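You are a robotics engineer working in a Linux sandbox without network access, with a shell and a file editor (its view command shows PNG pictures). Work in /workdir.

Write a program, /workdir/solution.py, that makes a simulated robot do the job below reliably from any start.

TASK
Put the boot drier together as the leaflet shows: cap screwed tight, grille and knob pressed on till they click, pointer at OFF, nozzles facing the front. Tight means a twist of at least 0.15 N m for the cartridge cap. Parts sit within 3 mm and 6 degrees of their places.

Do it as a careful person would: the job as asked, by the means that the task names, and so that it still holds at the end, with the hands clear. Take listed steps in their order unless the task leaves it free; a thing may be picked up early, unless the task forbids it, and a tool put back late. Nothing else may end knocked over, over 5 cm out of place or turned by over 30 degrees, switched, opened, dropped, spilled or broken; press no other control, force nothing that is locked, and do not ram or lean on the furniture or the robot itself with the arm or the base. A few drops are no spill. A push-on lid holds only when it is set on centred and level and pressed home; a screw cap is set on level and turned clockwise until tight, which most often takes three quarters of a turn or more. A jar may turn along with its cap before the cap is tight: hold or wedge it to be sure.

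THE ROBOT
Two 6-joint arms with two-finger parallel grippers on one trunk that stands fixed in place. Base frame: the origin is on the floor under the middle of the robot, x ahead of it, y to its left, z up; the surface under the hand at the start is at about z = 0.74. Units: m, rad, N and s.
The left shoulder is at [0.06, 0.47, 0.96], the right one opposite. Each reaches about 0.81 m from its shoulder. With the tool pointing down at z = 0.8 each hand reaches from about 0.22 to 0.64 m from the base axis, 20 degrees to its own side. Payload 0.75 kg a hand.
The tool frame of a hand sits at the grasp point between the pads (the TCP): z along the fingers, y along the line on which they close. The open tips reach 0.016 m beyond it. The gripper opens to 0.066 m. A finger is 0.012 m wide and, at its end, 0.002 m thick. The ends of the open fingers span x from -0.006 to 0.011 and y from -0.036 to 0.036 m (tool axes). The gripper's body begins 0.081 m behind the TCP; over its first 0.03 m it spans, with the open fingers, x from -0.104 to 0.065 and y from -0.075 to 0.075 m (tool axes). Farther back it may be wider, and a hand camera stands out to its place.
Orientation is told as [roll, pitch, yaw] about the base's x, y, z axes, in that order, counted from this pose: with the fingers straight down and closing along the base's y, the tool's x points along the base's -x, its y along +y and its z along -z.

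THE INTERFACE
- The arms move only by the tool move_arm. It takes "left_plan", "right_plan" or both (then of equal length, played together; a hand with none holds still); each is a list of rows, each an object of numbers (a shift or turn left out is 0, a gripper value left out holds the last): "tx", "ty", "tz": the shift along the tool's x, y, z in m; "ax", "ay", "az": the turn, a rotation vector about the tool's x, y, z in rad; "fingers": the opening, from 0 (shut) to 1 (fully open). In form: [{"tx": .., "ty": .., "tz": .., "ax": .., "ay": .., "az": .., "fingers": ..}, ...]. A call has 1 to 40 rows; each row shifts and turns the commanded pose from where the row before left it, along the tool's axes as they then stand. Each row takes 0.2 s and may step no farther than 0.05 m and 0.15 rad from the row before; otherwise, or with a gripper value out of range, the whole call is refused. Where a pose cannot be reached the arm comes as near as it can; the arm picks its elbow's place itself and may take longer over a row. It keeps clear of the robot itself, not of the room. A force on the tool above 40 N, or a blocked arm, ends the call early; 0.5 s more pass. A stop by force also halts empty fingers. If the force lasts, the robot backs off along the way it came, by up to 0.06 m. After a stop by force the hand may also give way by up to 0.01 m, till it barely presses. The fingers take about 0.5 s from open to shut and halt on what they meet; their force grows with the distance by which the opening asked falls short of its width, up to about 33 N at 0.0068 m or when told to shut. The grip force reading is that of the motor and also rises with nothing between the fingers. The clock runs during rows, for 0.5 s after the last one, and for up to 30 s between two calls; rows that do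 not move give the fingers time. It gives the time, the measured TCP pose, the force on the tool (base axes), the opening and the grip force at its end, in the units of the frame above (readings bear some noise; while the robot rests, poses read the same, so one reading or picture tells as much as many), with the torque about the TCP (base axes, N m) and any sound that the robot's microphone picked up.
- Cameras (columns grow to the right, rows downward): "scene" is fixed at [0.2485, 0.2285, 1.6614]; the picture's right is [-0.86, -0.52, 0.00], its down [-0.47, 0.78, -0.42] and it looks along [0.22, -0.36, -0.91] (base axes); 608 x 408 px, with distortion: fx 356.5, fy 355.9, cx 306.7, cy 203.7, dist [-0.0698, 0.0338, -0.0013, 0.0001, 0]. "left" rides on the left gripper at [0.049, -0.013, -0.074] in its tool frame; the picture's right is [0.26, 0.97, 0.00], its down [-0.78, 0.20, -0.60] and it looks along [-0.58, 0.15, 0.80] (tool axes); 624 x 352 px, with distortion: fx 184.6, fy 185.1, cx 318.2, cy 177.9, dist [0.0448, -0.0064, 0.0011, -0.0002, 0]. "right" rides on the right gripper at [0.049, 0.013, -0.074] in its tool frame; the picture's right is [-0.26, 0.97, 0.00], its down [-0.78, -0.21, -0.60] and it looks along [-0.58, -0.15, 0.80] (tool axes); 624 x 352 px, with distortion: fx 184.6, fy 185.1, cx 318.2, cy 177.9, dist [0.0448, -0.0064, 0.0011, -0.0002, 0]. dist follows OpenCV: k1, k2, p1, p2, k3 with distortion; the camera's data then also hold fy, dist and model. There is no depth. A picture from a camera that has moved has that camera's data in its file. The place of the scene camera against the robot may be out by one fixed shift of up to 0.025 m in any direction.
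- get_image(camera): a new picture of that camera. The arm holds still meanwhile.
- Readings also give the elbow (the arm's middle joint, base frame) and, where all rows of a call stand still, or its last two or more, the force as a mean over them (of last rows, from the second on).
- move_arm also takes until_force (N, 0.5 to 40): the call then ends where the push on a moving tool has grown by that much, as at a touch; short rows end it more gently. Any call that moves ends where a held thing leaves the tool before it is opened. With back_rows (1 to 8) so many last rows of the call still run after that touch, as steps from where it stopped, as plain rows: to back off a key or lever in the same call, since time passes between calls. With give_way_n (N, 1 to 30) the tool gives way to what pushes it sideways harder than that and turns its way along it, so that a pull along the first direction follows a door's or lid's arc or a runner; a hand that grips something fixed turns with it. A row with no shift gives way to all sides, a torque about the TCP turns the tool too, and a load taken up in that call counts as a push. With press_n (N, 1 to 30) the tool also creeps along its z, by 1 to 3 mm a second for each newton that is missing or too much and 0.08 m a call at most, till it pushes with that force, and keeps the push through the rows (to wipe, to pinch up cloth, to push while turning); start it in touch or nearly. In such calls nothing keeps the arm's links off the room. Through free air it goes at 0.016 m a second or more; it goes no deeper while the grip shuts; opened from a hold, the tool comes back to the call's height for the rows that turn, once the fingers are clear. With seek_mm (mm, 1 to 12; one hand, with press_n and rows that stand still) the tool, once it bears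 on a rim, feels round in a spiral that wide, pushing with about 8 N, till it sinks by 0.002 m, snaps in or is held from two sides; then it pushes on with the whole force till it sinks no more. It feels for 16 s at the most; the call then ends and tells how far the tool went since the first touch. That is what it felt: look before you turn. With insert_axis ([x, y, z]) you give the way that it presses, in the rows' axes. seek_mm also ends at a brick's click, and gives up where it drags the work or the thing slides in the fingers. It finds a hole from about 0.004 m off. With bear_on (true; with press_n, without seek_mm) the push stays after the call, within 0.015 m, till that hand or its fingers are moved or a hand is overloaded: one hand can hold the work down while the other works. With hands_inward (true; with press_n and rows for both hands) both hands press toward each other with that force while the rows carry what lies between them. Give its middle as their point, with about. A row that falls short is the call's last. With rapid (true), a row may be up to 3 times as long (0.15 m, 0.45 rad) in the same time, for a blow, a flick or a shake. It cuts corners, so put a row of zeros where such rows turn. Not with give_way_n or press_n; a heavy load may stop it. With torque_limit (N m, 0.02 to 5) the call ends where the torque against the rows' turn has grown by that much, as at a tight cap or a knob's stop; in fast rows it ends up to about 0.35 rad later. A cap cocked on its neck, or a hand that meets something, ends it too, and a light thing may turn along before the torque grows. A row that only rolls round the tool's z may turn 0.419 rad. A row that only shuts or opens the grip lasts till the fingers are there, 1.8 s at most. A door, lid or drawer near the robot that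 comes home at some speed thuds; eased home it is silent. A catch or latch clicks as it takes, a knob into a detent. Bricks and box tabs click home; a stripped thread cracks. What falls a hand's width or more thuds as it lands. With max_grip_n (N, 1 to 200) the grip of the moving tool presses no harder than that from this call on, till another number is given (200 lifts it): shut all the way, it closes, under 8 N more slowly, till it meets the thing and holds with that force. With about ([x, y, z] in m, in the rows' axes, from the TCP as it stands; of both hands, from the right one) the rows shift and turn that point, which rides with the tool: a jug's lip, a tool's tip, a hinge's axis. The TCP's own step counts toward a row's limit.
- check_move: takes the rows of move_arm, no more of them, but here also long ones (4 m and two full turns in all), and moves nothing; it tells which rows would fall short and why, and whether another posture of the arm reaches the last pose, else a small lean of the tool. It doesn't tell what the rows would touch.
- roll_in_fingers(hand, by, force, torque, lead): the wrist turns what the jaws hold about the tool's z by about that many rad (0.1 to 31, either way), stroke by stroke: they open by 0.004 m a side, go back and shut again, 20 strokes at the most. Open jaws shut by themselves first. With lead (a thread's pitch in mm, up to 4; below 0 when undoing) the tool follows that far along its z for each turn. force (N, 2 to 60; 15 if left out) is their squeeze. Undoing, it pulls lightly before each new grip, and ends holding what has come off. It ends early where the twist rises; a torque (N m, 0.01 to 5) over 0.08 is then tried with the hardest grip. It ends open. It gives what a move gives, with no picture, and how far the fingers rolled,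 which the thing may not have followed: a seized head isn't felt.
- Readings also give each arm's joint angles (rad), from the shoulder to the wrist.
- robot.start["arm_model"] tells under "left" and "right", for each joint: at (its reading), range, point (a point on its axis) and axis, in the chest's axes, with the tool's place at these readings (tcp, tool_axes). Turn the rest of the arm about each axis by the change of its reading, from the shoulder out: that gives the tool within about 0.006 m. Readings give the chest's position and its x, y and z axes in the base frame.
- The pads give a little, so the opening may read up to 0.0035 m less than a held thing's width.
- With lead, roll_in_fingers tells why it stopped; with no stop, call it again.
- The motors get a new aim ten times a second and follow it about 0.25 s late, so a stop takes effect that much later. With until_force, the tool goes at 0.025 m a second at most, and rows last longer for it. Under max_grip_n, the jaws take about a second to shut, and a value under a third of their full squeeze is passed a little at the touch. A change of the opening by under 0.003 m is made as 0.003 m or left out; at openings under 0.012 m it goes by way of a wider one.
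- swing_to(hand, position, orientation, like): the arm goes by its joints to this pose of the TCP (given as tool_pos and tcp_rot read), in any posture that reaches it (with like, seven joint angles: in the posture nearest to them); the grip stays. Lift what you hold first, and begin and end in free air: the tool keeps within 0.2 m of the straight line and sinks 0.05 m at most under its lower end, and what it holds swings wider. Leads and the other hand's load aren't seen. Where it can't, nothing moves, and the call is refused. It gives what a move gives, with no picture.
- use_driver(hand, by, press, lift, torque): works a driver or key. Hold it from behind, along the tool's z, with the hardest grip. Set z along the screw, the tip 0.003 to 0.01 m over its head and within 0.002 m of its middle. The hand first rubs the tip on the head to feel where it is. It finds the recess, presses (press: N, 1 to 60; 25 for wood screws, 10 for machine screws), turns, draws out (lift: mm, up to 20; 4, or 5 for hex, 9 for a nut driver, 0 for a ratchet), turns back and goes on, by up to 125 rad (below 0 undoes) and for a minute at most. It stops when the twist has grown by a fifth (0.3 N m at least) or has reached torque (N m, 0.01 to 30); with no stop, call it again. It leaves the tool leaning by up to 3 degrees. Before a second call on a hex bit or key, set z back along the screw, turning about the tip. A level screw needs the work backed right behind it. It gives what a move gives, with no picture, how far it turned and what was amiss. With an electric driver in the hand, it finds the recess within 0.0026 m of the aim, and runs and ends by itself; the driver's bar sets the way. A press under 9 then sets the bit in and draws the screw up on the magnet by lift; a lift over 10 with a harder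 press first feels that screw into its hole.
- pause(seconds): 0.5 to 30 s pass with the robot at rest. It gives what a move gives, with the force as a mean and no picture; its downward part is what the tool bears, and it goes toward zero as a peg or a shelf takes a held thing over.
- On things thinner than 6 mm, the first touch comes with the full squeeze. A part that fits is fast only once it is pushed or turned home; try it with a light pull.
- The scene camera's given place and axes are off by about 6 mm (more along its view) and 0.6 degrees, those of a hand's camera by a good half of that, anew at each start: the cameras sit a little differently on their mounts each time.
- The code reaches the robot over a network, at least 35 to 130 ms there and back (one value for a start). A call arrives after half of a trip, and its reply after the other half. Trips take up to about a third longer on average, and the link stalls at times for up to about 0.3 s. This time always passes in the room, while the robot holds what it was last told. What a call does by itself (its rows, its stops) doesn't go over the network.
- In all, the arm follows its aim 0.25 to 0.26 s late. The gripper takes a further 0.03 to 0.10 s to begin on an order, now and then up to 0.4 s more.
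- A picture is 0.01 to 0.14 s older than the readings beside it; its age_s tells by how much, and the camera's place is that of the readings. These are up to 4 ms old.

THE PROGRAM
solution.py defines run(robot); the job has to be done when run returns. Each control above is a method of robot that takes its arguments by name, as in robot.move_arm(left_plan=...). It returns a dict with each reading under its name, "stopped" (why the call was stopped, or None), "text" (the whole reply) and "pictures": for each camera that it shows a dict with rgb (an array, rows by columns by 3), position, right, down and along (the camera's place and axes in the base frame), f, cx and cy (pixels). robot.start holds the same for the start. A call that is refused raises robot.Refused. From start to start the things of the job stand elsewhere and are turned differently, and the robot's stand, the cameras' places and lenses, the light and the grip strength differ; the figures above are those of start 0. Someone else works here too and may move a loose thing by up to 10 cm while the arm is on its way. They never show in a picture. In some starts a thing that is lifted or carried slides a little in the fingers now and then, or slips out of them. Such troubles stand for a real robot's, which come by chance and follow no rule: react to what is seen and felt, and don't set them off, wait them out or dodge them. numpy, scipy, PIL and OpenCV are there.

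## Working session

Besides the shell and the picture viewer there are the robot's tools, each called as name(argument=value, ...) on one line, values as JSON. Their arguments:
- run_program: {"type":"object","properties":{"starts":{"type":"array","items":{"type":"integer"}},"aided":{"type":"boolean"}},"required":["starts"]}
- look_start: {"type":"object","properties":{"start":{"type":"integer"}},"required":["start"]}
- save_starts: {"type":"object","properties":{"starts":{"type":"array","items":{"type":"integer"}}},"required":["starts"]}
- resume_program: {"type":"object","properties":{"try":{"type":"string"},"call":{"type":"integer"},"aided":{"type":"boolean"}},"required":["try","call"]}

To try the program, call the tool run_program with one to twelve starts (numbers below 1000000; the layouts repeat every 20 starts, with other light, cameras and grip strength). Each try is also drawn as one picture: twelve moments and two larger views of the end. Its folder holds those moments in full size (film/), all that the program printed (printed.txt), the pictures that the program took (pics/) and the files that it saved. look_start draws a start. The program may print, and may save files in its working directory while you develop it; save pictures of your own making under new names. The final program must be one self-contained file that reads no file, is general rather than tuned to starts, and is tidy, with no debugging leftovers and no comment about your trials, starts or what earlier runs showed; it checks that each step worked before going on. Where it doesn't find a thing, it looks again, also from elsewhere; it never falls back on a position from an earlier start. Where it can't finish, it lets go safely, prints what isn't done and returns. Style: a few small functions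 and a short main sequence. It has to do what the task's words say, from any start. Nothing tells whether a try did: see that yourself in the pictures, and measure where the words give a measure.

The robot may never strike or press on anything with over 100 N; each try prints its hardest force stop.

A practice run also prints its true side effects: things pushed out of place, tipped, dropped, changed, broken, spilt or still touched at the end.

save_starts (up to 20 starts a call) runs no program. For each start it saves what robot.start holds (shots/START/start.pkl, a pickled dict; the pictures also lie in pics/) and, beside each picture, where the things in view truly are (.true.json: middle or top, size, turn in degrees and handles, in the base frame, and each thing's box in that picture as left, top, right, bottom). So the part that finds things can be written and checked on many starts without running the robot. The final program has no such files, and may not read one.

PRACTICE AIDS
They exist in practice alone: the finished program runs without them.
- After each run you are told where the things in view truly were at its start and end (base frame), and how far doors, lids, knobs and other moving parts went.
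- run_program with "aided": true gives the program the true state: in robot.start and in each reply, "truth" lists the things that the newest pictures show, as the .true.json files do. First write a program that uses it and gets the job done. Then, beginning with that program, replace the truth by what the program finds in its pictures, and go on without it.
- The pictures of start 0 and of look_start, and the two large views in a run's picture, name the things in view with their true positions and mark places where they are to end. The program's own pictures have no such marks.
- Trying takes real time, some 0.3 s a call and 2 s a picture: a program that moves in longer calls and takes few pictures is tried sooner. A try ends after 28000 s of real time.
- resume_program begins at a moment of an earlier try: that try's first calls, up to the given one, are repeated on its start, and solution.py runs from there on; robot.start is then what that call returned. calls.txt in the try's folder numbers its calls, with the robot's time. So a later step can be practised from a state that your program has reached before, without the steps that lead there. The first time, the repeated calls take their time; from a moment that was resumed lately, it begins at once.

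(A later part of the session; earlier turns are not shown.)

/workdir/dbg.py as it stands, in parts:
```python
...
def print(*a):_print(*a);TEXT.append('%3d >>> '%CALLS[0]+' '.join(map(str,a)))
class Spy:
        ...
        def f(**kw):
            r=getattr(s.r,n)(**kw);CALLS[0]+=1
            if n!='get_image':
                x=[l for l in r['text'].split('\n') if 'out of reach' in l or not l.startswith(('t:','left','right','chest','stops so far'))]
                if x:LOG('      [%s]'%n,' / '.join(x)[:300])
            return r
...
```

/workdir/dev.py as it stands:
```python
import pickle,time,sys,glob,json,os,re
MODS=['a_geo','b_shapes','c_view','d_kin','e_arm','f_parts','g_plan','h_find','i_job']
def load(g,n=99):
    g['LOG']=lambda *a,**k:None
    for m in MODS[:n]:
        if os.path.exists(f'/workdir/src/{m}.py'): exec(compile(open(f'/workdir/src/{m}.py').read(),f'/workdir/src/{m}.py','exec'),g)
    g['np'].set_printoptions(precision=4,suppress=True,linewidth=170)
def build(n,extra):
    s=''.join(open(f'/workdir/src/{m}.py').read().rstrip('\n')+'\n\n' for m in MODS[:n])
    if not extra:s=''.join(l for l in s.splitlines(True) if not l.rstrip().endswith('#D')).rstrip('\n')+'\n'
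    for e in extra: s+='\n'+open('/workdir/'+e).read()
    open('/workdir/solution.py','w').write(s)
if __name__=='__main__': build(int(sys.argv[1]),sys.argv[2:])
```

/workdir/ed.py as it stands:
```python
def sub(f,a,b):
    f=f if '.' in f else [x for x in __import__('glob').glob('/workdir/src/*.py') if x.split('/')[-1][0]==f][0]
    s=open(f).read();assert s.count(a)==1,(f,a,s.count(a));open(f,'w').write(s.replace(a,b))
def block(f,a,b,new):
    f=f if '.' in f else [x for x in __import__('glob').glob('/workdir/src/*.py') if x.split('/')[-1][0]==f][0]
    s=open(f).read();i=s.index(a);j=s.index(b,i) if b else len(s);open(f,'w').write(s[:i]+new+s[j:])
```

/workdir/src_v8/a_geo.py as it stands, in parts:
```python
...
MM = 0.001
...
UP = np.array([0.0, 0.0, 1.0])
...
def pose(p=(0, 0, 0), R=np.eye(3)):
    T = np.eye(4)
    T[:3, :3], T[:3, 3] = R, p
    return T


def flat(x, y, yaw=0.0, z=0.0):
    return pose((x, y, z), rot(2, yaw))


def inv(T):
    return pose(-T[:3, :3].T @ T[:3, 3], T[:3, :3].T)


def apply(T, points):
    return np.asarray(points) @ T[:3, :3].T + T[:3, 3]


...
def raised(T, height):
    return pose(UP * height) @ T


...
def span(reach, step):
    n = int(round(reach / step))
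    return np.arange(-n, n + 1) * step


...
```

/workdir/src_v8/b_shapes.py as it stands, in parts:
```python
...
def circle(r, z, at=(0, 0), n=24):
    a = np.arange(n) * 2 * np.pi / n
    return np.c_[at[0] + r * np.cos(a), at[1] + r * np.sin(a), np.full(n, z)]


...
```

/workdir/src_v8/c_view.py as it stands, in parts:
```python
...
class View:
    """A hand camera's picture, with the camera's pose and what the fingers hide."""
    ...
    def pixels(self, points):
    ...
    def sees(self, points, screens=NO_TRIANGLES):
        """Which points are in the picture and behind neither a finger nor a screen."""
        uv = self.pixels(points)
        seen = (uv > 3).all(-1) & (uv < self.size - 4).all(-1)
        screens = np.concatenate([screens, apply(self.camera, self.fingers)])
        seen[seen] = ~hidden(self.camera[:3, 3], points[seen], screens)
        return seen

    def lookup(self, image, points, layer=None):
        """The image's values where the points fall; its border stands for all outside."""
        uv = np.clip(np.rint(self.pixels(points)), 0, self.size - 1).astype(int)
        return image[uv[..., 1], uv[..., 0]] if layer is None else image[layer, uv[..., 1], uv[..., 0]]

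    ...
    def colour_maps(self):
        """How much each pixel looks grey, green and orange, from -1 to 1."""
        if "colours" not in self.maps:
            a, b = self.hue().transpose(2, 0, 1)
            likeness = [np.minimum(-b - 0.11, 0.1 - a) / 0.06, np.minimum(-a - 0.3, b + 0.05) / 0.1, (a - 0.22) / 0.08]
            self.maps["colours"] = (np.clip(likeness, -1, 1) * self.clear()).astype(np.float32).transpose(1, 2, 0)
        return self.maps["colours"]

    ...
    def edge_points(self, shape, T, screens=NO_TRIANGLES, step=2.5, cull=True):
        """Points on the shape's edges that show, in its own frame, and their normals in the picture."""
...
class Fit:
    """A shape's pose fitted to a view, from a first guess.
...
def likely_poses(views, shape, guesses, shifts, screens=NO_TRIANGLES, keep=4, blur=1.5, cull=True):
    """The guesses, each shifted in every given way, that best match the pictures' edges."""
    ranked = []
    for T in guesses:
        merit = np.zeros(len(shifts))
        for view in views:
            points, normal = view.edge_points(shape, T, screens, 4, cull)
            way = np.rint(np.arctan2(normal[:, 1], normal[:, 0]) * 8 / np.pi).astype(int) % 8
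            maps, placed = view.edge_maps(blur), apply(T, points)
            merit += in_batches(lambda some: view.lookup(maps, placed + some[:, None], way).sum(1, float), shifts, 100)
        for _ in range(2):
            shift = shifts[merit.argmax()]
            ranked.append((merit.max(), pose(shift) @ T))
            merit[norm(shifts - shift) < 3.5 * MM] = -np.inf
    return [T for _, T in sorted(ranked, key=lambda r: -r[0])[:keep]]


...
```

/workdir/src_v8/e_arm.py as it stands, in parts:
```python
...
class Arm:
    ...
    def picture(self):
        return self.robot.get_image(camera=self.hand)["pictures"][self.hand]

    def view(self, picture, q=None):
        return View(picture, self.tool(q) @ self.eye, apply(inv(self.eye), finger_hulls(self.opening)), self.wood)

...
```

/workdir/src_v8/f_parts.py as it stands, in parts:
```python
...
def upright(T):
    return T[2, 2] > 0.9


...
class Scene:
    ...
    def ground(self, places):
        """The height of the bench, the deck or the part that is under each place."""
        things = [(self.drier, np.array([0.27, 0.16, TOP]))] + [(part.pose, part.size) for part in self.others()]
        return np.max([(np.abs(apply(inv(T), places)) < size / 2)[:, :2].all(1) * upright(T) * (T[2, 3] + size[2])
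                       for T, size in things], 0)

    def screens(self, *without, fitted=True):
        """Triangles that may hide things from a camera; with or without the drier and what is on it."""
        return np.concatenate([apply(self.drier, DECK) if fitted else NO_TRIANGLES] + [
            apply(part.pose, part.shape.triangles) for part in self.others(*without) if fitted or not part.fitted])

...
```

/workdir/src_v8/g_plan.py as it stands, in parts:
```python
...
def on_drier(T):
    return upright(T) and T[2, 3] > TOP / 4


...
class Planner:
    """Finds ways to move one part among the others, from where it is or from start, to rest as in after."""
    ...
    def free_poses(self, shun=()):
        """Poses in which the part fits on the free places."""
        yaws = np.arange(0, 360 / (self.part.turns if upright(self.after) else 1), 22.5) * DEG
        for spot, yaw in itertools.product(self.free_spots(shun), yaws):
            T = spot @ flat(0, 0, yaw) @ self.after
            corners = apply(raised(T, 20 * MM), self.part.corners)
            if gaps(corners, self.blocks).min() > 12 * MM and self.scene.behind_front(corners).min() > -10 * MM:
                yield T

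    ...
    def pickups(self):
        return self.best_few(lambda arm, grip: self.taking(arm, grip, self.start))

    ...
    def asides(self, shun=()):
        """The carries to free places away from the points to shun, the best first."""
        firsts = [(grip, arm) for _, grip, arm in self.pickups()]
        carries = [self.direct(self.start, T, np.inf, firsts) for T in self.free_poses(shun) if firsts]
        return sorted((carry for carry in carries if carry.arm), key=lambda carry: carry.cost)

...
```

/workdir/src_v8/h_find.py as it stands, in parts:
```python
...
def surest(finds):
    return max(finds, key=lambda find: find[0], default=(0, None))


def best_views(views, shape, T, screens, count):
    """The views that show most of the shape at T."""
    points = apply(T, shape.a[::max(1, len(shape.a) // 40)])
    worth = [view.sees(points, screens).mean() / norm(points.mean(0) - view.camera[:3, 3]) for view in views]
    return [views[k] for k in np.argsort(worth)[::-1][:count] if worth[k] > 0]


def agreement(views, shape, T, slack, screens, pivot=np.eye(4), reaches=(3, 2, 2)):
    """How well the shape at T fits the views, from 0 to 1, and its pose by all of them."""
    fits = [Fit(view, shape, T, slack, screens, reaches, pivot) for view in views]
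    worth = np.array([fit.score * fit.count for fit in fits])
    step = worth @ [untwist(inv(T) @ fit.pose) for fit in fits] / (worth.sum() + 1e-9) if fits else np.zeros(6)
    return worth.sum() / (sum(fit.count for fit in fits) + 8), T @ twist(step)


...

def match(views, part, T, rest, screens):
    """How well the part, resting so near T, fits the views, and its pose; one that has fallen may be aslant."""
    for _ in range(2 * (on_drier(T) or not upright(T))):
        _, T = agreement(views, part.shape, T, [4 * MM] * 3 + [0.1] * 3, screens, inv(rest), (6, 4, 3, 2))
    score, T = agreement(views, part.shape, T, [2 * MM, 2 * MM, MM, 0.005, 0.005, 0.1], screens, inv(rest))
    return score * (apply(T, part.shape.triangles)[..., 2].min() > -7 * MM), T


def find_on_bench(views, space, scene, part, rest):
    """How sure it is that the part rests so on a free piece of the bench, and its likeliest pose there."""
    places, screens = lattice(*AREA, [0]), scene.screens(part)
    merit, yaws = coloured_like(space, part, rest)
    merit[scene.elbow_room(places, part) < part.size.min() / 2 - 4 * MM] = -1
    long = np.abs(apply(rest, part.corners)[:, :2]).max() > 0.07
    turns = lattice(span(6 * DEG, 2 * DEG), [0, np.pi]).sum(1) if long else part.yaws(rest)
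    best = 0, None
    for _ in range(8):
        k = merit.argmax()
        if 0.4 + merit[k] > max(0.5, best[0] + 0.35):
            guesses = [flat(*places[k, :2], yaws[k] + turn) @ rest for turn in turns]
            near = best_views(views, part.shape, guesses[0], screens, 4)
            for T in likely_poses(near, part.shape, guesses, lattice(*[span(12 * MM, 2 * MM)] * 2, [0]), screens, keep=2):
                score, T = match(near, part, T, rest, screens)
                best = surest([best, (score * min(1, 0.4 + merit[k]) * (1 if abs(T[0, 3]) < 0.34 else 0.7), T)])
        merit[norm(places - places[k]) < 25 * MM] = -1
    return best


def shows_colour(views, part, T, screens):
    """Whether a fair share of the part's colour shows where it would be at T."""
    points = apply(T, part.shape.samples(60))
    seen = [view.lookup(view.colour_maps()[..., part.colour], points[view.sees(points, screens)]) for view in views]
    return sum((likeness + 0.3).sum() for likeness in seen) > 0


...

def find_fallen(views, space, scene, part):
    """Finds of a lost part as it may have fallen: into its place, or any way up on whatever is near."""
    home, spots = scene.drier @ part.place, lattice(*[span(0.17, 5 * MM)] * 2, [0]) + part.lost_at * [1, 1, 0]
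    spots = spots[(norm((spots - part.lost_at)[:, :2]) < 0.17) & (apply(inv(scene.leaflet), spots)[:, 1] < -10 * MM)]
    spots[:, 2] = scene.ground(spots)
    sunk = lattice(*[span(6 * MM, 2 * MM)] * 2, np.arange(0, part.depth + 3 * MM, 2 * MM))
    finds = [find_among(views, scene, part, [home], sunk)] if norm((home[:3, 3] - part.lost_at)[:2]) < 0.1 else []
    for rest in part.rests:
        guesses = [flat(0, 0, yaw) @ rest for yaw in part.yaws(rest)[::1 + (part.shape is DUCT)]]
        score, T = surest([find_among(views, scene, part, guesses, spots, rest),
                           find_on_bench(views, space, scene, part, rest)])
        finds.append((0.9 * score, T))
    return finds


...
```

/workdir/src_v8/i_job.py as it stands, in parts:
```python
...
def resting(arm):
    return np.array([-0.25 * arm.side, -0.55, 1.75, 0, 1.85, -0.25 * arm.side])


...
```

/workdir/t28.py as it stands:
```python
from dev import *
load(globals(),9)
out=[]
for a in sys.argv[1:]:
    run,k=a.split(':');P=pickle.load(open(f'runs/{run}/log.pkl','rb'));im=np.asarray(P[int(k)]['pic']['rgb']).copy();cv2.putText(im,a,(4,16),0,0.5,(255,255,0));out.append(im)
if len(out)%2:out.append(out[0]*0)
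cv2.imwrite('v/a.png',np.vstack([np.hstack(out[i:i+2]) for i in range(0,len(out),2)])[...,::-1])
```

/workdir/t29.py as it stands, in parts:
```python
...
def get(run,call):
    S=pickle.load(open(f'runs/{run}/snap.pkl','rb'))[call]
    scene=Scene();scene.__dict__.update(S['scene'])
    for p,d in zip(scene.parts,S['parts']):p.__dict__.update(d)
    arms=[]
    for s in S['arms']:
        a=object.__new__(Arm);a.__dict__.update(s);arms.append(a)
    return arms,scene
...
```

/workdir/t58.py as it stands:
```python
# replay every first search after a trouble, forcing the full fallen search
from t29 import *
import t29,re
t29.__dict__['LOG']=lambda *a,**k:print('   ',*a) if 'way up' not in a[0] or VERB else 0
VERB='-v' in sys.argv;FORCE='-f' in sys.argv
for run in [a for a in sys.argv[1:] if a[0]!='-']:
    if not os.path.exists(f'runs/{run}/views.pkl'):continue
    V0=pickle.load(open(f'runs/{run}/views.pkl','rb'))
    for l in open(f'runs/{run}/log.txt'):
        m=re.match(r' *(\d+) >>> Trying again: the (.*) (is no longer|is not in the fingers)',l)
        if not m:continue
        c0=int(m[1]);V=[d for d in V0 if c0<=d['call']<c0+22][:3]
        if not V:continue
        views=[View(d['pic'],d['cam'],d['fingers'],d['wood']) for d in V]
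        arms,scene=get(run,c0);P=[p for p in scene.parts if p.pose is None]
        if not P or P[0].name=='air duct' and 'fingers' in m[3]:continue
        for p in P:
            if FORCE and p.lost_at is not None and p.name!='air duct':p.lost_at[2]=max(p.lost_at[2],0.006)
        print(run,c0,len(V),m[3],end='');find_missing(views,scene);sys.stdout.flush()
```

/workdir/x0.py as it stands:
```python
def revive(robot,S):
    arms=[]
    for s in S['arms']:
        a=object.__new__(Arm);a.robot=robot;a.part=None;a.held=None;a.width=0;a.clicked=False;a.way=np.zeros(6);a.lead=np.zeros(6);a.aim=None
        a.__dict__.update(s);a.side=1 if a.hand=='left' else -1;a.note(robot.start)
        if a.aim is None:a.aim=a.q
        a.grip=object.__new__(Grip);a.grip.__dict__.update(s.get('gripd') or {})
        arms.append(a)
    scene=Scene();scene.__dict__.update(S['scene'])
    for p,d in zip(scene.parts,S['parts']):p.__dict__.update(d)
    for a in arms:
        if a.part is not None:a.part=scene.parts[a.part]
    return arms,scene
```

```bash
cd /workdir; for r in 193 194 195; do echo "== $r"; grep -E ">>>|^ *[0-9]+ [a-z]|find" runs/033_start$r/log.txt | grep -v "^ *[0-9]* leaflet" | awk '$1>32' | cut -c1-190 | tail -12; done; grep -n "#" runs/033_start195/log.txt | grep find | tail -5 | cut -c1-200
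```

```text
== 193
334 air duct right angle 180 w 36 h 110 aside 0 ahead 0 lean -50 open 52 cost 2.1 to [ 280. -100.    0.    0.]
362   find air duct 0.51 [283. -99.  80.  -0.   0. 100.] [35 50 39 45 40 41 38 41 36 34 33 34 33 41 39 31] #73
371   find air duct 0.52 [283. -99.  80.  -0.  -0. 100.] [37 52 41 34 34 44 37 42 37 35 39 33 43 39 39 33] #74
371 air duct right angle 90 w 42 h 140 aside 0 ahead 0 lean 8 open 58 cost 0.1 to [80.  40.1 34.  -0. ]
395 air duct left angle 0 w 36 h 110 aside 0 ahead 0 lean 22 open 52 cost 0.6 to [-80.   40.1  34.    0. ]
422 brace right angle 180 w 22 h 7 aside -15 ahead 0 lean 15 open 38 cost 1.1 to [  0.   40.1 159.    0. ]
447 shoe nozzle right angle 90 w 50 h 12 aside 0 ahead 0 lean 8 open 66 cost 0.7 to [ 80.   40.1 172.    0. ]
459 >>> SABOTAGE shoe nozzle row 4
461 >>> Trying again: the shoe nozzle is not in the fingers
470   find shoe nozzle 0.56 [ 210. -132.   19.  -35.   89.  -29.] [36  0 33 46 56 45 42] #100
479   find shoe nozzle 0.57 [ 210. -133.   18.  -35.   88.  -31.] [41  0 37 57 54 31 35] #101
479 >>> Stopped: there is no way to get the shoe nozzle to its place
== 194
 54 grille left angle 0 w 51 h 8 aside -8 ahead 0 lean 22 open 66 cost 1.1 to [ 0.  40.1 60.3  0. ]
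 82 cartridge left angle 300 w 25 h 44 aside 0 ahead 0 lean 0 open 41 cost 0.0 to [-97. -40.  30.   0.]
105 cap left angle 15 w 42 h 17 aside -2 ahead 0 lean 0 open 58 cost 0.0 to [-97.  -40.   60.5   0. ]
169 drip catcher right angle 180 w 50 h 13 aside 0 ahead 0 lean -8 open 66 cost 0.1 to [  0.  -40.   53.5   0. ]
182 >>> SABOTAGE drip catcher row 5
184 >>> Trying again: the drip catcher is not in the fingers
193   find drip catcher 0.53 [194. -25.   9.  -0.  -0. 100.] [53 40 47 32 33] #33
203   find drip catcher 0.58 [ -0. -41.  57.   0.  -5. 100.] [54 57 48 37 47] #34
203 >>> Stopped: there is no way to get the drip catcher to its place
== 195
188   find cap 0.28 [-128.  -21.   82.   38.   92.    1.] [20 22 18 27 14] #35
197   find cap 0.28 [-128.  -21.   82.   38.   92.    1.] [11 22 10 27 13] #36
207   find cap 0.33 [-95. -42.  76.  -4.   4. 100.] [13 33 12 21 14] #37
216   find cap 0.31 [-102.  -34.   85.   -7.   -2.  100.] [14 31 13 21 13] #38
226   find cap 0.30 [-124.  -22.   82.  -27.   96.    2.] [13 20 12 29 18] #39
236   find cap 0.29 [-128.  -22.   83.   42.   91.    2.] [17 23 16 28 16] #40
246   find cap 0.31 [-128.  -21.   82.   41.   91.    0.] [15 19 13 30 16] #41
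257   find cap 0.19 [-104.  -34.   72.   -0.   -4.  100.] [14 19 12 16 12] #42
266   find cap 0.19 [-104.  -34.   72.   -0.   -4.  100.] [11 19 10 14 11] #43
276   find cap 0.36 [-95. -42.  76.  -3.   8. 100.] [12 35 11 17 14] #44
285   find cap 0.32 [-95. -42.  76.  -4.   8. 100.] [15 32 14 19 13] #45
285 >>> Stopped: the cap is not to be found
205:246   find cap 0.31 [-128.  -21.   82.   41.   91.    0.] [15 19 13 30 16] #41
211:257   find cap 0.19 [-104.  -34.   72.   -0.   -4.  100.] [14 19 12 16 12] #42
215:266   find cap 0.19 [-104.  -34.   72.   -0.   -4.  100.] [11 19 10 14 11] #43
220:276   find cap 0.36 [-95. -42.  76.  -3.   8. 100.] [12 35 11 17 14] #44
224:285   find cap 0.32 [-95. -42.  76.  -4.   8. 100.] [15 32 14 19 13] #45
```

```bash
cd /workdir; python3 t28.py 033_start193:73 033_start193:100 033_start194:33 033_start194:34 033_start195:35 033_start195:37; python3 - <<'E'
import pickle
for r in (194,):
    V=pickle.load(open(f'/workdir/runs/033_start{r}/views.pkl','rb'));print([d['call'] for d in V])
E
```

```text
[193, 193, 193, 203, 203, 203]
```

View /workdir/v/a.png

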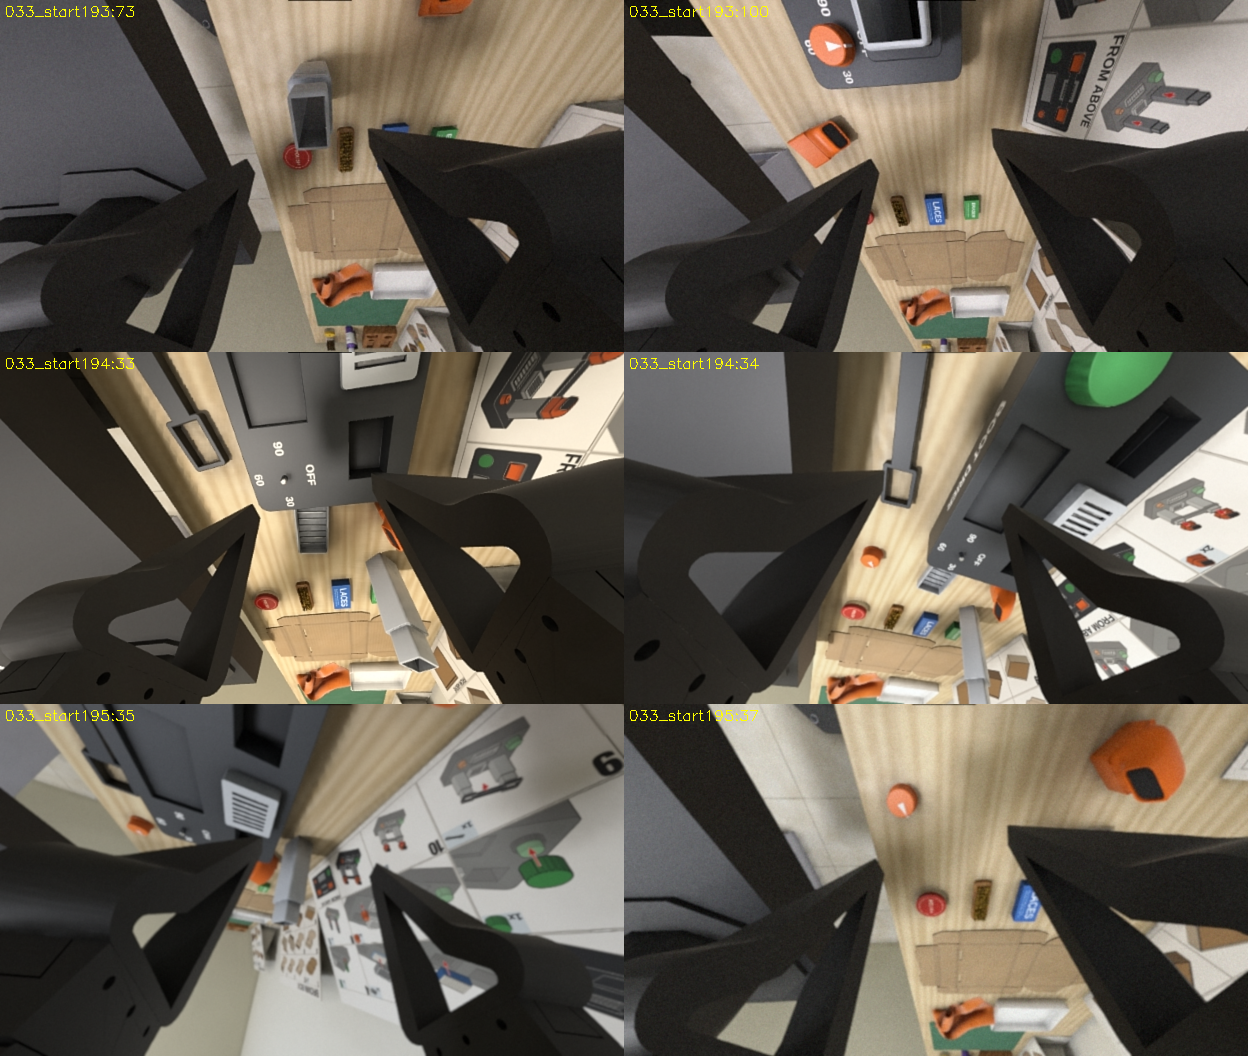

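```bash
cd /workdir; cat > t61.py <<'E'
from t29 import *
from t9 import show
arms,scene=get('033_start193',479);part=[p for p in scene.parts if p.pose is not None and not upright(p.pose)][0]
print(part.pose)
for x in arms:x.q=resting(x)
for rest in part.rests:
    P=Planner(arms,scene,part,after=rest);f=P.pickups();A=P.asides()
    print(rest[2,:3],len(P.grips),len(f),[('%.1f'%c,g.desc) for c,g,a in f[:2]],len(A),len(list(P.free_poses())))
    n=0
    for c in A[:60]:
        Q=Planner(arms,scene,part,start=c.goal);n+=len(Q.pickups())>0
    print('   follow-up pickups',n)
out=[]
V=pickle.load(open('runs/033_start195/views.pkl','rb'));arms,scene=get('033_start195',V[0]['call']);part=scene.parts[3]
T=flat(-0.125,-0.0155,0,0.06)
for d in V[:6]:
    v=View(d['pic'],d['cam'],d['fingers'],d['wood']);im=np.asarray(v.picture['rgb']).copy();pts,_=v.edge_points(part.shape,T,scene.screens(part))
    for u in v.pixels(apply(T,pts)):cv2.circle(im,tuple(np.rint(u).astype(int)),0,(255,0,255),-1)
    out.append(im)
print(part.lost_at)
cv2.imwrite('v/a.png',np.vstack([np.hstack(out[i:i+2]) for i in range(0,len(out),2)])[...,::-1])
E
OMP_NUM_THREADS=1 python3 t61.py | cut -c1-250
```

```text
[[ 0.9297  0.1246 -0.3465  0.2221]
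 [ 0.3681 -0.2868  0.8845 -0.1637]
 [ 0.0108 -0.9499 -0.3125  0.0284]
 [ 0.      0.      0.      1.    ]]
[0. 0. 1.] 24 0 [] 0 188
   follow-up pickups 0
[0.     0.9945 0.1045] 120 16 [('0.6', 'angle 90 w 50 h 12 aside 0 ahead 0 lean 100 open 66'), ('0.7', 'angle 90 w 50 h 12 aside 0 ahead 0 lean 90 open 66')] 0 140
   follow-up pickups 0
[ 0.     -0.9962 -0.0872] 132 16 [('0.6', 'angle 90 w 50 h 12 aside 0 ahead 0 lean 100 open 66'), ('0.7', 'angle 90 w 50 h 12 aside 0 ahead 0 lean 90 open 66')] 0 0
   follow-up pickups 0
[-0.9962  0.     -0.0872] 132 16 [('0.6', 'angle 90 w 50 h 12 aside 0 ahead 0 lean 100 open 66'), ('0.7', 'angle 90 w 50 h 12 aside 0 ahead 0 lean 90 open 66')] 0 146
   follow-up pickups 0
[ 0.9962  0.     -0.0872] 132 16 [('0.6', 'angle 90 w 50 h 12 aside 0 ahead 0 lean 100 open 66'), ('0.7', 'angle 90 w 50 h 12 aside 0 ahead 0 lean 90 open 66')] 0 147
   follow-up pickups 0
[-0.0959 -0.0424  0.11  ]
```

View /workdir/v/a.png

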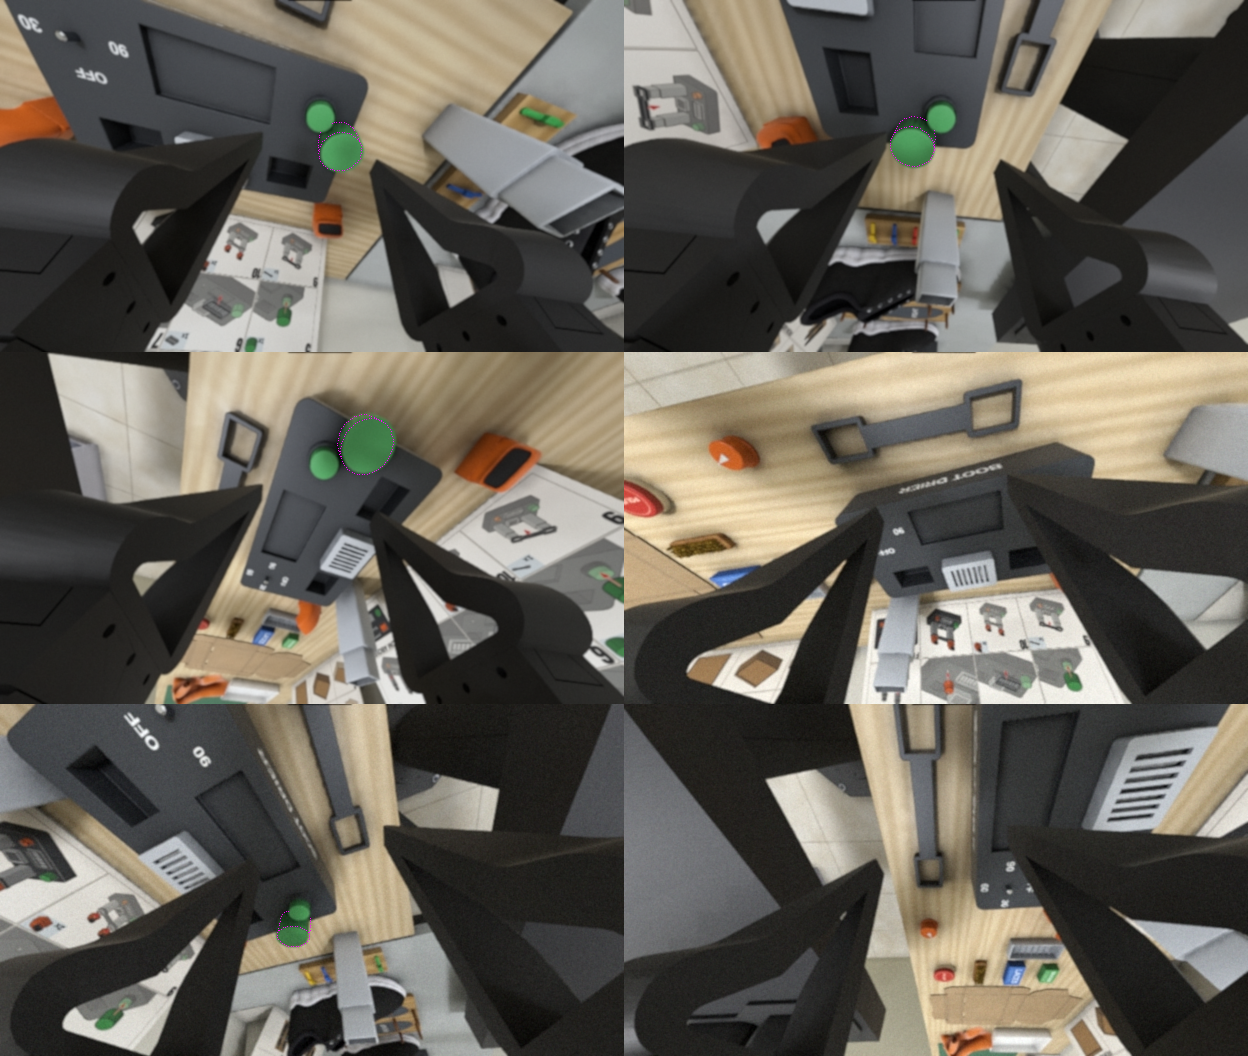

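```bash
cd /workdir; cat > e32.py <<'E'
from ed import *
block('h','def shows_colour(','def find_fallen','''def colour_at(views, colour, places, screens):
    """How much each place shows that colour in the views that see it, from -1 to 1."""
    seen = np.array([view.sees(places, screens) for view in views])
    likeness = [view.lookup(cv2.blur(view.colour_maps()[..., colour], (5, 5)), places) for view in views]
    return (seen * likeness).sum(0) / np.maximum(seen.sum(0), 1)


def find_among(views, scene, part, guesses, shifts, rest=np.eye(4)):
    """How sure it is that the part is at one of the guesses, shifted in one of these ways, and its pose."""
    screens, middle = scene.screens(part), part.middle(guesses[0])
    near = best_views(views, part.shape, pose(shifts.mean(0)) @ guesses[0], screens, 4)
    shifts = shifts[colour_at(views, part.colour, shifts + middle + UP * 0.7 * part.middle(rest)[2], screens) > 0]
    if not len(shifts):
        return 0, None
    return surest(match(near, part, T, rest, screens)
                  for T in likely_poses(near, part.shape, guesses, shifts, keep=8, blur=2, cull=False))


''')
block('h','def match(','def find_on_bench','''def match(views, part, T, rest, screens):
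    """How well the part, resting so near T, fits the views, and its pose; it may be aslant, but not sunk in."""
    lowest = part.middle(T)[2] - (4 if on_drier(T) else 8) * MM
    for _ in range(2 * (on_drier(T) or not upright(T))):
        _, T = agreement(views, part.shape, T, [4 * MM] * 3 + [0.1] * 3, screens, inv(rest), (6, 4, 3, 2))
    score, T = agreement(views, part.shape, T, [2 * MM, 2 * MM, MM, 0.005, 0.005, 0.1], screens, inv(rest))
    return score * (part.middle(T)[2] > lowest), T


''')
sub('g','''            corners = apply(raised(T, 20 * MM), self.part.corners)
''','''            corners = apply(T, self.part.corners).clip((-1, -1, 20 * MM))
''')
E
python3 e32.py; sed -i "s/m=re.match(r' \*(\\\\d+) >>> Trying again: the (.\*) (is no longer|is not in the fingers)',l)/&/; s/if not P or P\[0\].name=='air duct' and 'fingers' in m\[3\]:continue/if not P:continue/" t58.py; export OMP_NUM_THREADS=1; (timeout 570 python3 t58.py -f $(cd runs; ls -d 033* 031*) > o1.txt 2>&1 & timeout 570 python3 t58.py -f $(cd runs; ls -d 032* 030* 029* 028*) > o2.txt 2>&1; wait); cat o1.txt o2.txt | cut -c1-190 | sed 's/is not in the fingers/drop/; s/is no longer/moved/; s/  */ /g'
```

```text
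031_start165 319 2 moved find shoe nozzle 0.73 [270. 17. 35. 0. -0. 100.] [72 65 46 41 49 46]
031_start166 257 3 drop find air duct 0.65 [-133. 124. 58. -28. 80. -52.] [22 26 41 30 44 34 40 39 65 44 28 29 28 40 40 31 28]
033_start190 46 3 drop find filter 0.80 [-176. -100. 10. 0. -0. 100.] [79 71 61 66]
033_start190 145 3 drop find cap 0.79 [-187. -58. 13. -1. -1. -100.] [78 25 71 39 75]
033_start191 205 3 drop find knob 0.40 [203. 111. 10. 0. 0. 100.] [39 0 35 38 31]
033_start191 418 3 drop find brace 0.73 [ 0. -136. 8. -0. -0. 100.] [73 66]
033_start191 445 3 drop find brace 0.74 [ 9. -141. 8. -0. -0. 100.] [73 66]
033_start192 166 3 drop find drip catcher 0.83 [184. -45. 9. -0. -0. 100.] [83 74 49 60]
033_start192 252 3 drop find air duct 0.66 [-105. 184. 79. 9. 60. 80.] [21 23 28 37 48 37 46 35 36 33 65 33 26 35 27 40 35]
033_start193 99 3 drop find cartridge 0.64 [-245. -27. 9. 69. -72. -1.] [27 0 27 63 32]
033_start193 232 3 drop find drip catcher 0.79 [288. -94. 9. 0. 0. 100.] [78 70 61 69]
033_start193 323 3 drop find air duct 0.73 [185. 125. 54. -74. -54. 39.] [35 32 39 48 39 35 37 41 37 35 72 72 38 57 50 34]
033_start193 461 3 drop find shoe nozzle 0.63 [ 210. -132. 19. -35. 89. -29.] [36 38 33 63 56 45 42]
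033_start194 184 3 drop find drip catcher 0.57 [195. -23. 2. 16. 6. -98.] [53 40 47 46 56]
033_start195 148 3 drop find cap 0.30 [-124. -22. 81. -28. 96. 5.] [14 23 13 29 19]
033_start196 100 3 drop find cartridge 0.75 [-223. -29. 25. 0. -0. 100.] [74 0 71 34 69]
033_start196 220 3 drop find knob 0.62 [ 294. -170. 18. -54. -84. 0.] [39 0 35 62 36]
033_start197 172 3 drop find drip catcher 0.63 [187. -24. 9. -0. 0. 100.] [47 52 32 62]
033_start197 326 3 drop find brace 0.66 [ 50. -134. 8. -0. -0. 100.] [66 59]
028_start140 387 2 moved find shoe nozzle 0.72 [-221. 160. 35. -0. -0. 100.] [71 64 41 27 40 49]
028_start147 82 2 moved find grille 0.93 [-223. -118. 8. 0. -0. 100.] [92 83 68 50]
029_start144 46 2 drop find filter 0.82 [-60. 143. 10. 0. -0. 100.] [81 55 73 49 63]
029_start144 86 2 drop find grille 0.87 [-230. -55. 7. 0. 0. 100.] [87 78 57 51]
029_start144 153 2 drop find cap 0.82 [-311. -25. 15. -0. -0. -100.] [82 74 47 79]
029_start144 282 3 moved find cap 0.47 [-98. -41. 83. -11. 2. 99.] [14 47 13 33 19]
029_start145 99 2 drop find cartridge 0.64 [-113. -70. 86. 1. 0. 100.] [18 0 63 23 57]
029_start145 218 3 drop find knob 0.78 [ 113. -110. 13. -0. -4. -100.] [32 0 30 37 77]
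029_start148 39 2 moved find filter 0.75 [-164. -135. 10. -0. -0. 100.] [74 67 53 56]
029_start148 119 2 drop find cartridge 0.65 [-265. 97. 14. -73. -69. 0.] [30 32 64 36]
029_start149 46 2 drop find filter 0.76 [-171. -153. 8. -1. -2. -100.] [57 51 47 76]
029_start149 140 2 drop find cap 0.78 [-302. -49. 14. -1. -0. -100.] [78 27 70 38 77]
029_start149 328 2 moved find cap 0.88 [-281. -139. 14. 1. -1. -100.] [88 79 40 82]
029_start150 46 2 drop find filter 0.81 [-177. -127. 10. -0. -0. 100.] [80 72 56 61]
029_start150 86 2 drop find grille 0.61 [270. 177. 7. -0. -0. 100.] [60 51 54 53 48]
029_start150 132 2 drop find cartridge 0.36 [ -44. 17. 80. -3. 4. -100.] [18 0 33 33 36]
029_start151 179 2 drop find drip catcher 0.66 [198. -25. 8. 0. 0. 100.] [55 65 41 34]
029_start151 301 2 drop find air duct 0.71 [-318. 20. 22. 18. -98. 3.] [22 22 24 23 34 70 38 27 30 24 27 37 55 47 34 29]
029_start151 322 3 drop find air duct 0.76 [-51. 157. 57. -2. 84. 54.] [28 31 33 43 75 32 38 34 50 57 34 39 44 36 32 54 41]
029_start151 331 3 moved find air duct 0.55 [-314. 22. 13. 17. -98. 10.] [16 24 33 38 34 55 51 33 42 33 31 33 42 45 28 35]
029_start151 340 2 moved find air duct 0.51 [-315. 21. 15. 17. -98. 9.] [15 27 32 31 44 50 49 27 33 36 26 34 43 35 21 29]
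```

```bash
cd /workdir; python3 - <<'E'
from ed import *
sub('h','''    return score * (part.middle(T)[2] > lowest), T''','''    return score * (part.middle(T)[2] > lowest and apply(T, part.shape.triangles)[..., 2].min() > -7 * MM), T''')
E
cat > t62.py <<'E'
from t29 import *
V=pickle.load(open('runs/033_start195/views.pkl','rb'));arms,scene=get('033_start195',148);part=scene.parts[3]
views=[View(d['pic'],d['cam'],d['fingers'],d['wood']) for d in V[:3]];screens=scene.screens(part)
T=flat(-0.125,-0.0155,0,0.06)
for v in views:
    f=Fit(v,part.shape,T,[2*MM]*3+[0.01]*3,screens);print(f.score,f.count,f.pose[:3,3]*1000)
print(match(views,part,T,np.eye(4),screens))
print(scene.ground(np.array([[-0.125,-0.0155,0],[-0.12,-0.02,0]])),scene.drier)
E
OMP_NUM_THREADS=1 python3 t62.py
```

```text
0.845829297612709 77 [-126.8002  -15.17     60.5717]
0.8387419688416431 79 [-126.6328  -15.473    60.1586]
0.820106448284809 101 [-126.6955  -15.0767   61.6223]
(np.float64(0.8131847415794843), array([[ 0.9991,  0.0412,  0.0084, -0.1269],
       [-0.0412,  0.9991, -0.0019, -0.0152],
       [-0.0085,  0.0015,  1.    ,  0.0607],
       [ 0.    ,  0.    ,  0.    ,  1.    ]]))
[0.06 0.06] [[1. 0. 0. 0.]
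 [0. 1. 0. 0.]
 [0. 0. 1. 0.]
 [0. 0. 0. 1.]]
```

```bash
cd /workdir; cat > e33.py <<'E'
from ed import *
block('h','def find_among(','def find_fallen','''def find_among(views, scene, part, guesses, shifts, rest=np.eye(4)):
    """How sure it is that the part is at one of the guesses, shifted in one of these ways, and its pose."""
    screens, crown = scene.screens(part), part.middle(guesses[0]) + UP * 0.7 * part.middle(rest)[2]
    shifts = shifts[colour_at(views, part.colour, crown + shifts, screens) > 0]
    if not len(shifts):
        return 0, None
    amid = np.median(shifts, 0)
    guesses = [pose(amid) @ T for T in guesses]
    near = best_views(views, part.shape, guesses[0], screens, 4)
    likely = likely_poses(near, part.shape, guesses, shifts - amid, keep=8, blur=2.5, cull=False)
    return surest(match(near, part, T, rest, screens) for T in likely)


''')
sub('c','        for _ in range(2):\n            shift','        for _ in range(max(2, keep // len(guesses))):\n            shift')
sub('h','span(0.17, 5 * MM)','span(0.17, 4 * MM)')
E
python3 e33.py; cp o1.txt o3.txt; cat o2.txt >> o3.txt; export OMP_NUM_THREADS=1; (timeout 1700 python3 t58.py -f $(cd runs; ls -d 033* 031* 032*) > o1.txt 2>&1 & timeout 1700 python3 t58.py -f $(cd runs; ls -d 030* 029* 028*) > o2.txt 2>&1; wait); cat o1.txt o2.txt | cut -c1-190 | sed 's/is not in the fingers/drop/; s/is no longer/moved/; s/  */ /g'
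```

```text
Still running in the background as job /tmp/bash_jobs.1000/0493a191db57 (pid 10537).
```

```bash
cat /tmp/bash_jobs.1000/0493a191db57/stdout
```

```text
031_start165 319 2 moved find shoe nozzle 0.73 [270. 17. 35. 0. -0. 100.] [72 65 46 41 49 48]
031_start166 257 3 drop find air duct 0.65 [-133. 124. 58. -28. 80. -52.] [22 29 27 36 44 35 37 35 65 44 28 30 31 40 32 35 28]
032_start182 94 3 drop find grille 0.92 [-196. -15. 8. 0. -0. 100.] [91 82 40 44]
032_start182 245 3 drop find knob 0.54 [ 188. -163. 17. -78. 62. -1.] [45 40 54 44]
032_start183 46 3 drop find filter 0.81 [-208. -140. 10. 0. -0. 100.] [81 72 62 58]
032_start183 98 3 drop find air duct 0.76 [-302. 115. 23. -99. -16. -1.] [32 29 41 35 47 52 52 40 45 51 46 54 76 60 41 32]
032_start183 410 3 moved find shoe nozzle 0.66 [-166. 60. 35. -0. -0. 100.] [66 60 43 36 47 47]
032_start184 72 3 drop find grille 0.90 [-180. -16. 8. 0. -0. 100.] [89 80 57 42]
032_start184 269 3 drop find air duct 0.67 [-121. 122. 18. 81. 58. 2.] [26 32 31 30 39 43 67 50 51 36 32 34 31 41 44 30 47]
032_start185 39 3 moved find filter 0.77 [-295. -90. 10. 0. -0. 100.] [76 69 50 44]
032_start185 64 3 drop find filter 0.83 [-248. -105. 10. 0. -0. 100.] [83 74 52 56]
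032_start185 236 3 drop find knob 0.75 [235. -61. 10. -0. -0. 100.] [74 0 67 45 44]
032_start186 37 3 moved find filter 0.73 [-213. -107. 10. 0. -0. 100.] [72 65 46 47]
032_start186 60 3 drop find grille 0.89 [-211. 1. 8. 0. 0. 100.] [89 80 60 48]
032_start187 72 3 drop find grille 0.92 [-167. -131. 8. 0. 0. 100.] [91 82 62 36]
032_start187 236 3 drop find knob 0.68 [ 181. -103. 10. 4. -1. -100.] [33 0 31 37 68]
032_start188 73 3 drop find grille 0.94 [-226. -41. 8. 0. 0. 100.] [93 84 43 45]
032_start188 197 3 moved find drip catcher 0.70 [ 194. -109. 9. -0. -0. 100.] [70 66 40 34]
032_start188 220 3 drop find knob 0.62 [239. 9. 18. -81. -58. -2.] [37 37 61 33]
032_start189 46 3 drop find filter 0.75 [-210. -63. 25. -2. 0. -100.] [35 45 30 75]
033_start190 46 3 drop find filter 0.80 [-176. -100. 10. 0. -0. 100.] [79 71 61 55]
033_start190 145 3 drop find cap 0.79 [-187. -58. 13. 0. -1. -100.] [78 28 72 40 76]
033_start191 205 3 drop find knob 0.43 [ 188. -134. 17. -93. 32. -15.] [39 0 35 43 36]
033_start191 418 3 drop find brace 0.73 [ 0. -136. 8. -0. -0. 100.] [73 66]
033_start191 445 3 drop find brace 0.74 [ 9. -141. 8. -0. -0. 100.] [73 66]
033_start192 166 3 drop find drip catcher 0.83 [184. -45. 9. -0. -0. 100.] [83 74 49 36]
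033_start192 252 3 drop find air duct 0.65 [-105. 184. 79. 9. 60. 80.] [21 27 27 36 48 37 51 35 36 33 65 40 30 32 33 41 44]
033_start193 99 3 drop find cartridge 0.64 [-245. -27. 9. 69. -72. -1.] [27 0 35 63 33]
033_start193 232 3 drop find drip catcher 0.79 [288. -94. 9. 0. 0. 100.] [78 70 61 27]
033_start193 323 3 drop find air duct 0.73 [185. 125. 54. -74. -54. 39.] [35 32 39 48 37 35 36 41 37 35 72 73 39 47 47 34]
033_start193 461 3 drop find shoe nozzle 0.56 [ 210. -132. 19. -35. 89. -29.] [36 45 37 46 56 45 42]
033_start194 184 3 drop find drip catcher 0.53 [194. -25. 9. -0. -0. 100.] [53 47 47 32 34]
033_start195 148 3 drop find cap 0.73 [-127. -15. 74. 1. -1. 100.] [14 23 73 29 49]
033_start196 100 3 drop find cartridge 0.75 [-223. -29. 25. 0. -0. 100.] [74 0 71 39 69]
033_start196 220 3 drop find knob 0.62 [ 294. -170. 18. -54. -84. 0.] [39 0 35 62 36]
033_start197 172 3 drop find drip catcher 0.60 [ 188. -21. 3. -4. 1. -100.] [47 47 37 60]
033_start197 326 3 drop find brace 0.66 [ 50. -134. 8. -0. -0. 100.] [66 59]
028_start140 387 2 moved find shoe nozzle 0.72 [-221. 160. 35. -0. -0. 100.] [71 64 38 39 42 49]
028_start147 82 2 moved find grille 0.93 [-223. -118. 8. 0. -0. 100.] [92 83 47 50]
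029_start144 46 2 drop find filter 0.82 [-60. 143. 10. 0. -0. 100.] [81 56 73 50 49]
029_start144 86 2 drop find grille 0.87 [-230. -55. 7. 0. 0. 100.] [87 78 67 46]
029_start144 153 2 drop find cap 0.82 [-311. -25. 15. -0. -0. -100.] [82 74 40 79]
029_start144 282 3 moved find cap 0.83 [ -96. -42. 95. 0. -0. -100.] [14 48 79 33 82]
029_start145 99 2 drop find cartridge 0.65 [-113. -70. 86. 1. 1. 100.] [18 0 65 28 58]
029_start145 218 3 drop find knob 0.78 [ 113. -110. 13. -0. -4. -100.] [32 0 28 33 77]
029_start148 39 2 moved find filter 0.75 [-164. -135. 10. -0. -0. 100.] [74 67 54 63]
029_start148 119 2 drop find cartridge 0.70 [-266. 97. 14. -72. -70. 2.] [30 28 70 41]
029_start149 46 2 drop find filter 0.76 [-171. -153. 8. -1. -2. -100.] [57 51 47 76]
029_start149 140 2 drop find cap 0.78 [-302. -49. 14. -1. -0. -100.] [78 36 71 39 77]
029_start149 328 2 moved find cap 0.88 [-281. -139. 14. 1. -1. -100.] [88 79 40 82]
029_start150 46 2 drop find filter 0.81 [-177. -127. 10. -0. -0. 100.] [80 72 56 45]
029_start150 86 2 drop find grille 0.79 [-36. 34. 74. -13. -10. 99.] [60 55 79 53 48]
029_start150 132 2 drop find cartridge 0.75 [-59. 7. 75. -69. -73. -1.] [18 0 38 74 37]
029_start151 179 2 drop find drip catcher 0.74 [196. -23. 8. 0. 0. 100.] [55 73 48 31]
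029_start151 301 2 drop find air duct 0.66 [-318. 20. 22. 18. -98. 3.] [22 26 30 41 39 65 50 38 40 31 36 45 56 52 45 35]
029_start151 322 3 drop find air duct 0.77 [-51. 157. 57. -2. 84. 55.] [28 31 35 42 76 45 43 40 49 50 39 49 40 39 35 53 50]
029_start151 331 3 moved find air duct 0.52 [-315. 21. 36. 17. -98. -10.] [16 27 33 38 36 39 51 38 42 31 31 33 42 45 35 26]
029_start151 340 2 moved find air duct 0.55 [-314. 21. 33. 17. -98. -5.] [15 30 33 31 30 40 55 35 32 36 26 34 43 37 32 30]
029_start151 379 3 moved find air duct 0.44 [-74. 150. 26. -20. 98. 6.] [29 26 38 26 36 31 34 40 36 34 27 31 43 39 35 33]
029_start153 125 3 drop find cartridge 0.38 [-262. 52. 41. -6. -99. -10.] [25 0 28 37 24]
029_start153 137 3 moved find cartridge 0.34 [-260. 54. 40. -14. -99. 0.] [32 0 29 34 26]
029_start153 147 2 moved find cartridge 0.57 [-192. 152. 12. -99. -14. 0.] [19 0 36 56 33]
029_start153 169 2 drop find shoe nozzle 0.66 [-210. -0. 24. -64. -76. -12.] [36 37 39 34 50 66]
029_start153 293 2 drop find cap 0.74 [-295. -39. 14. -2. -0. -100.] [73 68 36 74]
029_start153 895 2 moved find cap 0.78 [-281. 82. 13. 2. -1. -100.] [78 70 38 72]
029_start161 93 3 drop find grille 0.80 [-215. 11. 7. 0. 0. 100.] [71 64 49 79]
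029_start161 106 2 moved find grille 0.80 [-216. 11. 7. 0. 0. 100.] [57 60 71 80]
029_start161 399 2 moved find grille 0.75 [-198. -25. 8. -4. -4. -100.] [60 54 66 75]
030_start152 96 2 drop find cartridge 0.88 [-98. -40. 56. -2. -0. 100.] [10 87 40 34 36]
030_start154 97 2 drop find cartridge 0.50 [-163. 65. 12. 77. -63. 6.] [25 0 30 49 31]
030_start154 448 3 drop find shoe nozzle 0.73 [253. 104. 34. 0. -0. 100.] [72 65 54 42 46 41]
030_start154 460 2 moved find shoe nozzle 0.66 [253. 104. 34. 0. -0. 100.] [66 64 43 36 53 43]
030_start154 534 2 moved find shoe nozzle 0.54 [-279. -116. 26. 22. -97. 13.] [41 48 53 47 42 43]
030_start154 551 2 moved find shoe nozzle 0.53 [-279. -114. 22. 26. -96. 11.] [44 40 52 43 39 40]
030_start154 603 2 moved find shoe nozzle 0.58 [-275. -23. 35. 0. -0. 100.] [57 52 43 32 40 36]
030_start156 116 2 moved find cap 0.76 [-261. 36. 13. -0. -0. 100.] [75 68 46 46]
030_start156 242 2 drop find air duct 0.64 [-137. 160. 53. 7. 87. 50.] [28 0 28 45 63 37 42 30 51 37 32 41 49 31 46 39 31]
030_start156 279 3 moved find air duct 0.71 [-137. 159. 53. 6. 87. 49.] [26 30 29 46 71 67 41 33 53 46 39 36 45 33 42 41 34]
030_start157 98 2 drop find cartridge 0.73 [-100. 71. 84. 0. -1. 100.] [25 0 73 36 67]
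030_start157 257 2 drop find air duct 0.74 [210. 77. 44. -76. -53. 36.] [34 30 40 30 74 38 42 43 42 31 35 49 46 42 37 40]
030_start157 298 3 moved find air duct 0.70 [210. 77. 46. -76. -54. 36.] [32 31 31 36 41 69 44 49 39 39 31 32 44 47 44 39 33]
030_start157 309 3 moved find shoe nozzle 0.73 [163. -5. 35. -0. -0. 100.] [73 65 55 52 43 43]
030_start157 318 2 moved find air duct 0.83 [209. 77. 45. -77. -54. 35.] [33 30 47 81 83 58 48 57 39 32 28 34 46 45 43 41]
030_start160 118 2 drop find cartridge 0.57 [-154. 53. 13. 2. -100. -3.] [32 0 38 56 38]
```

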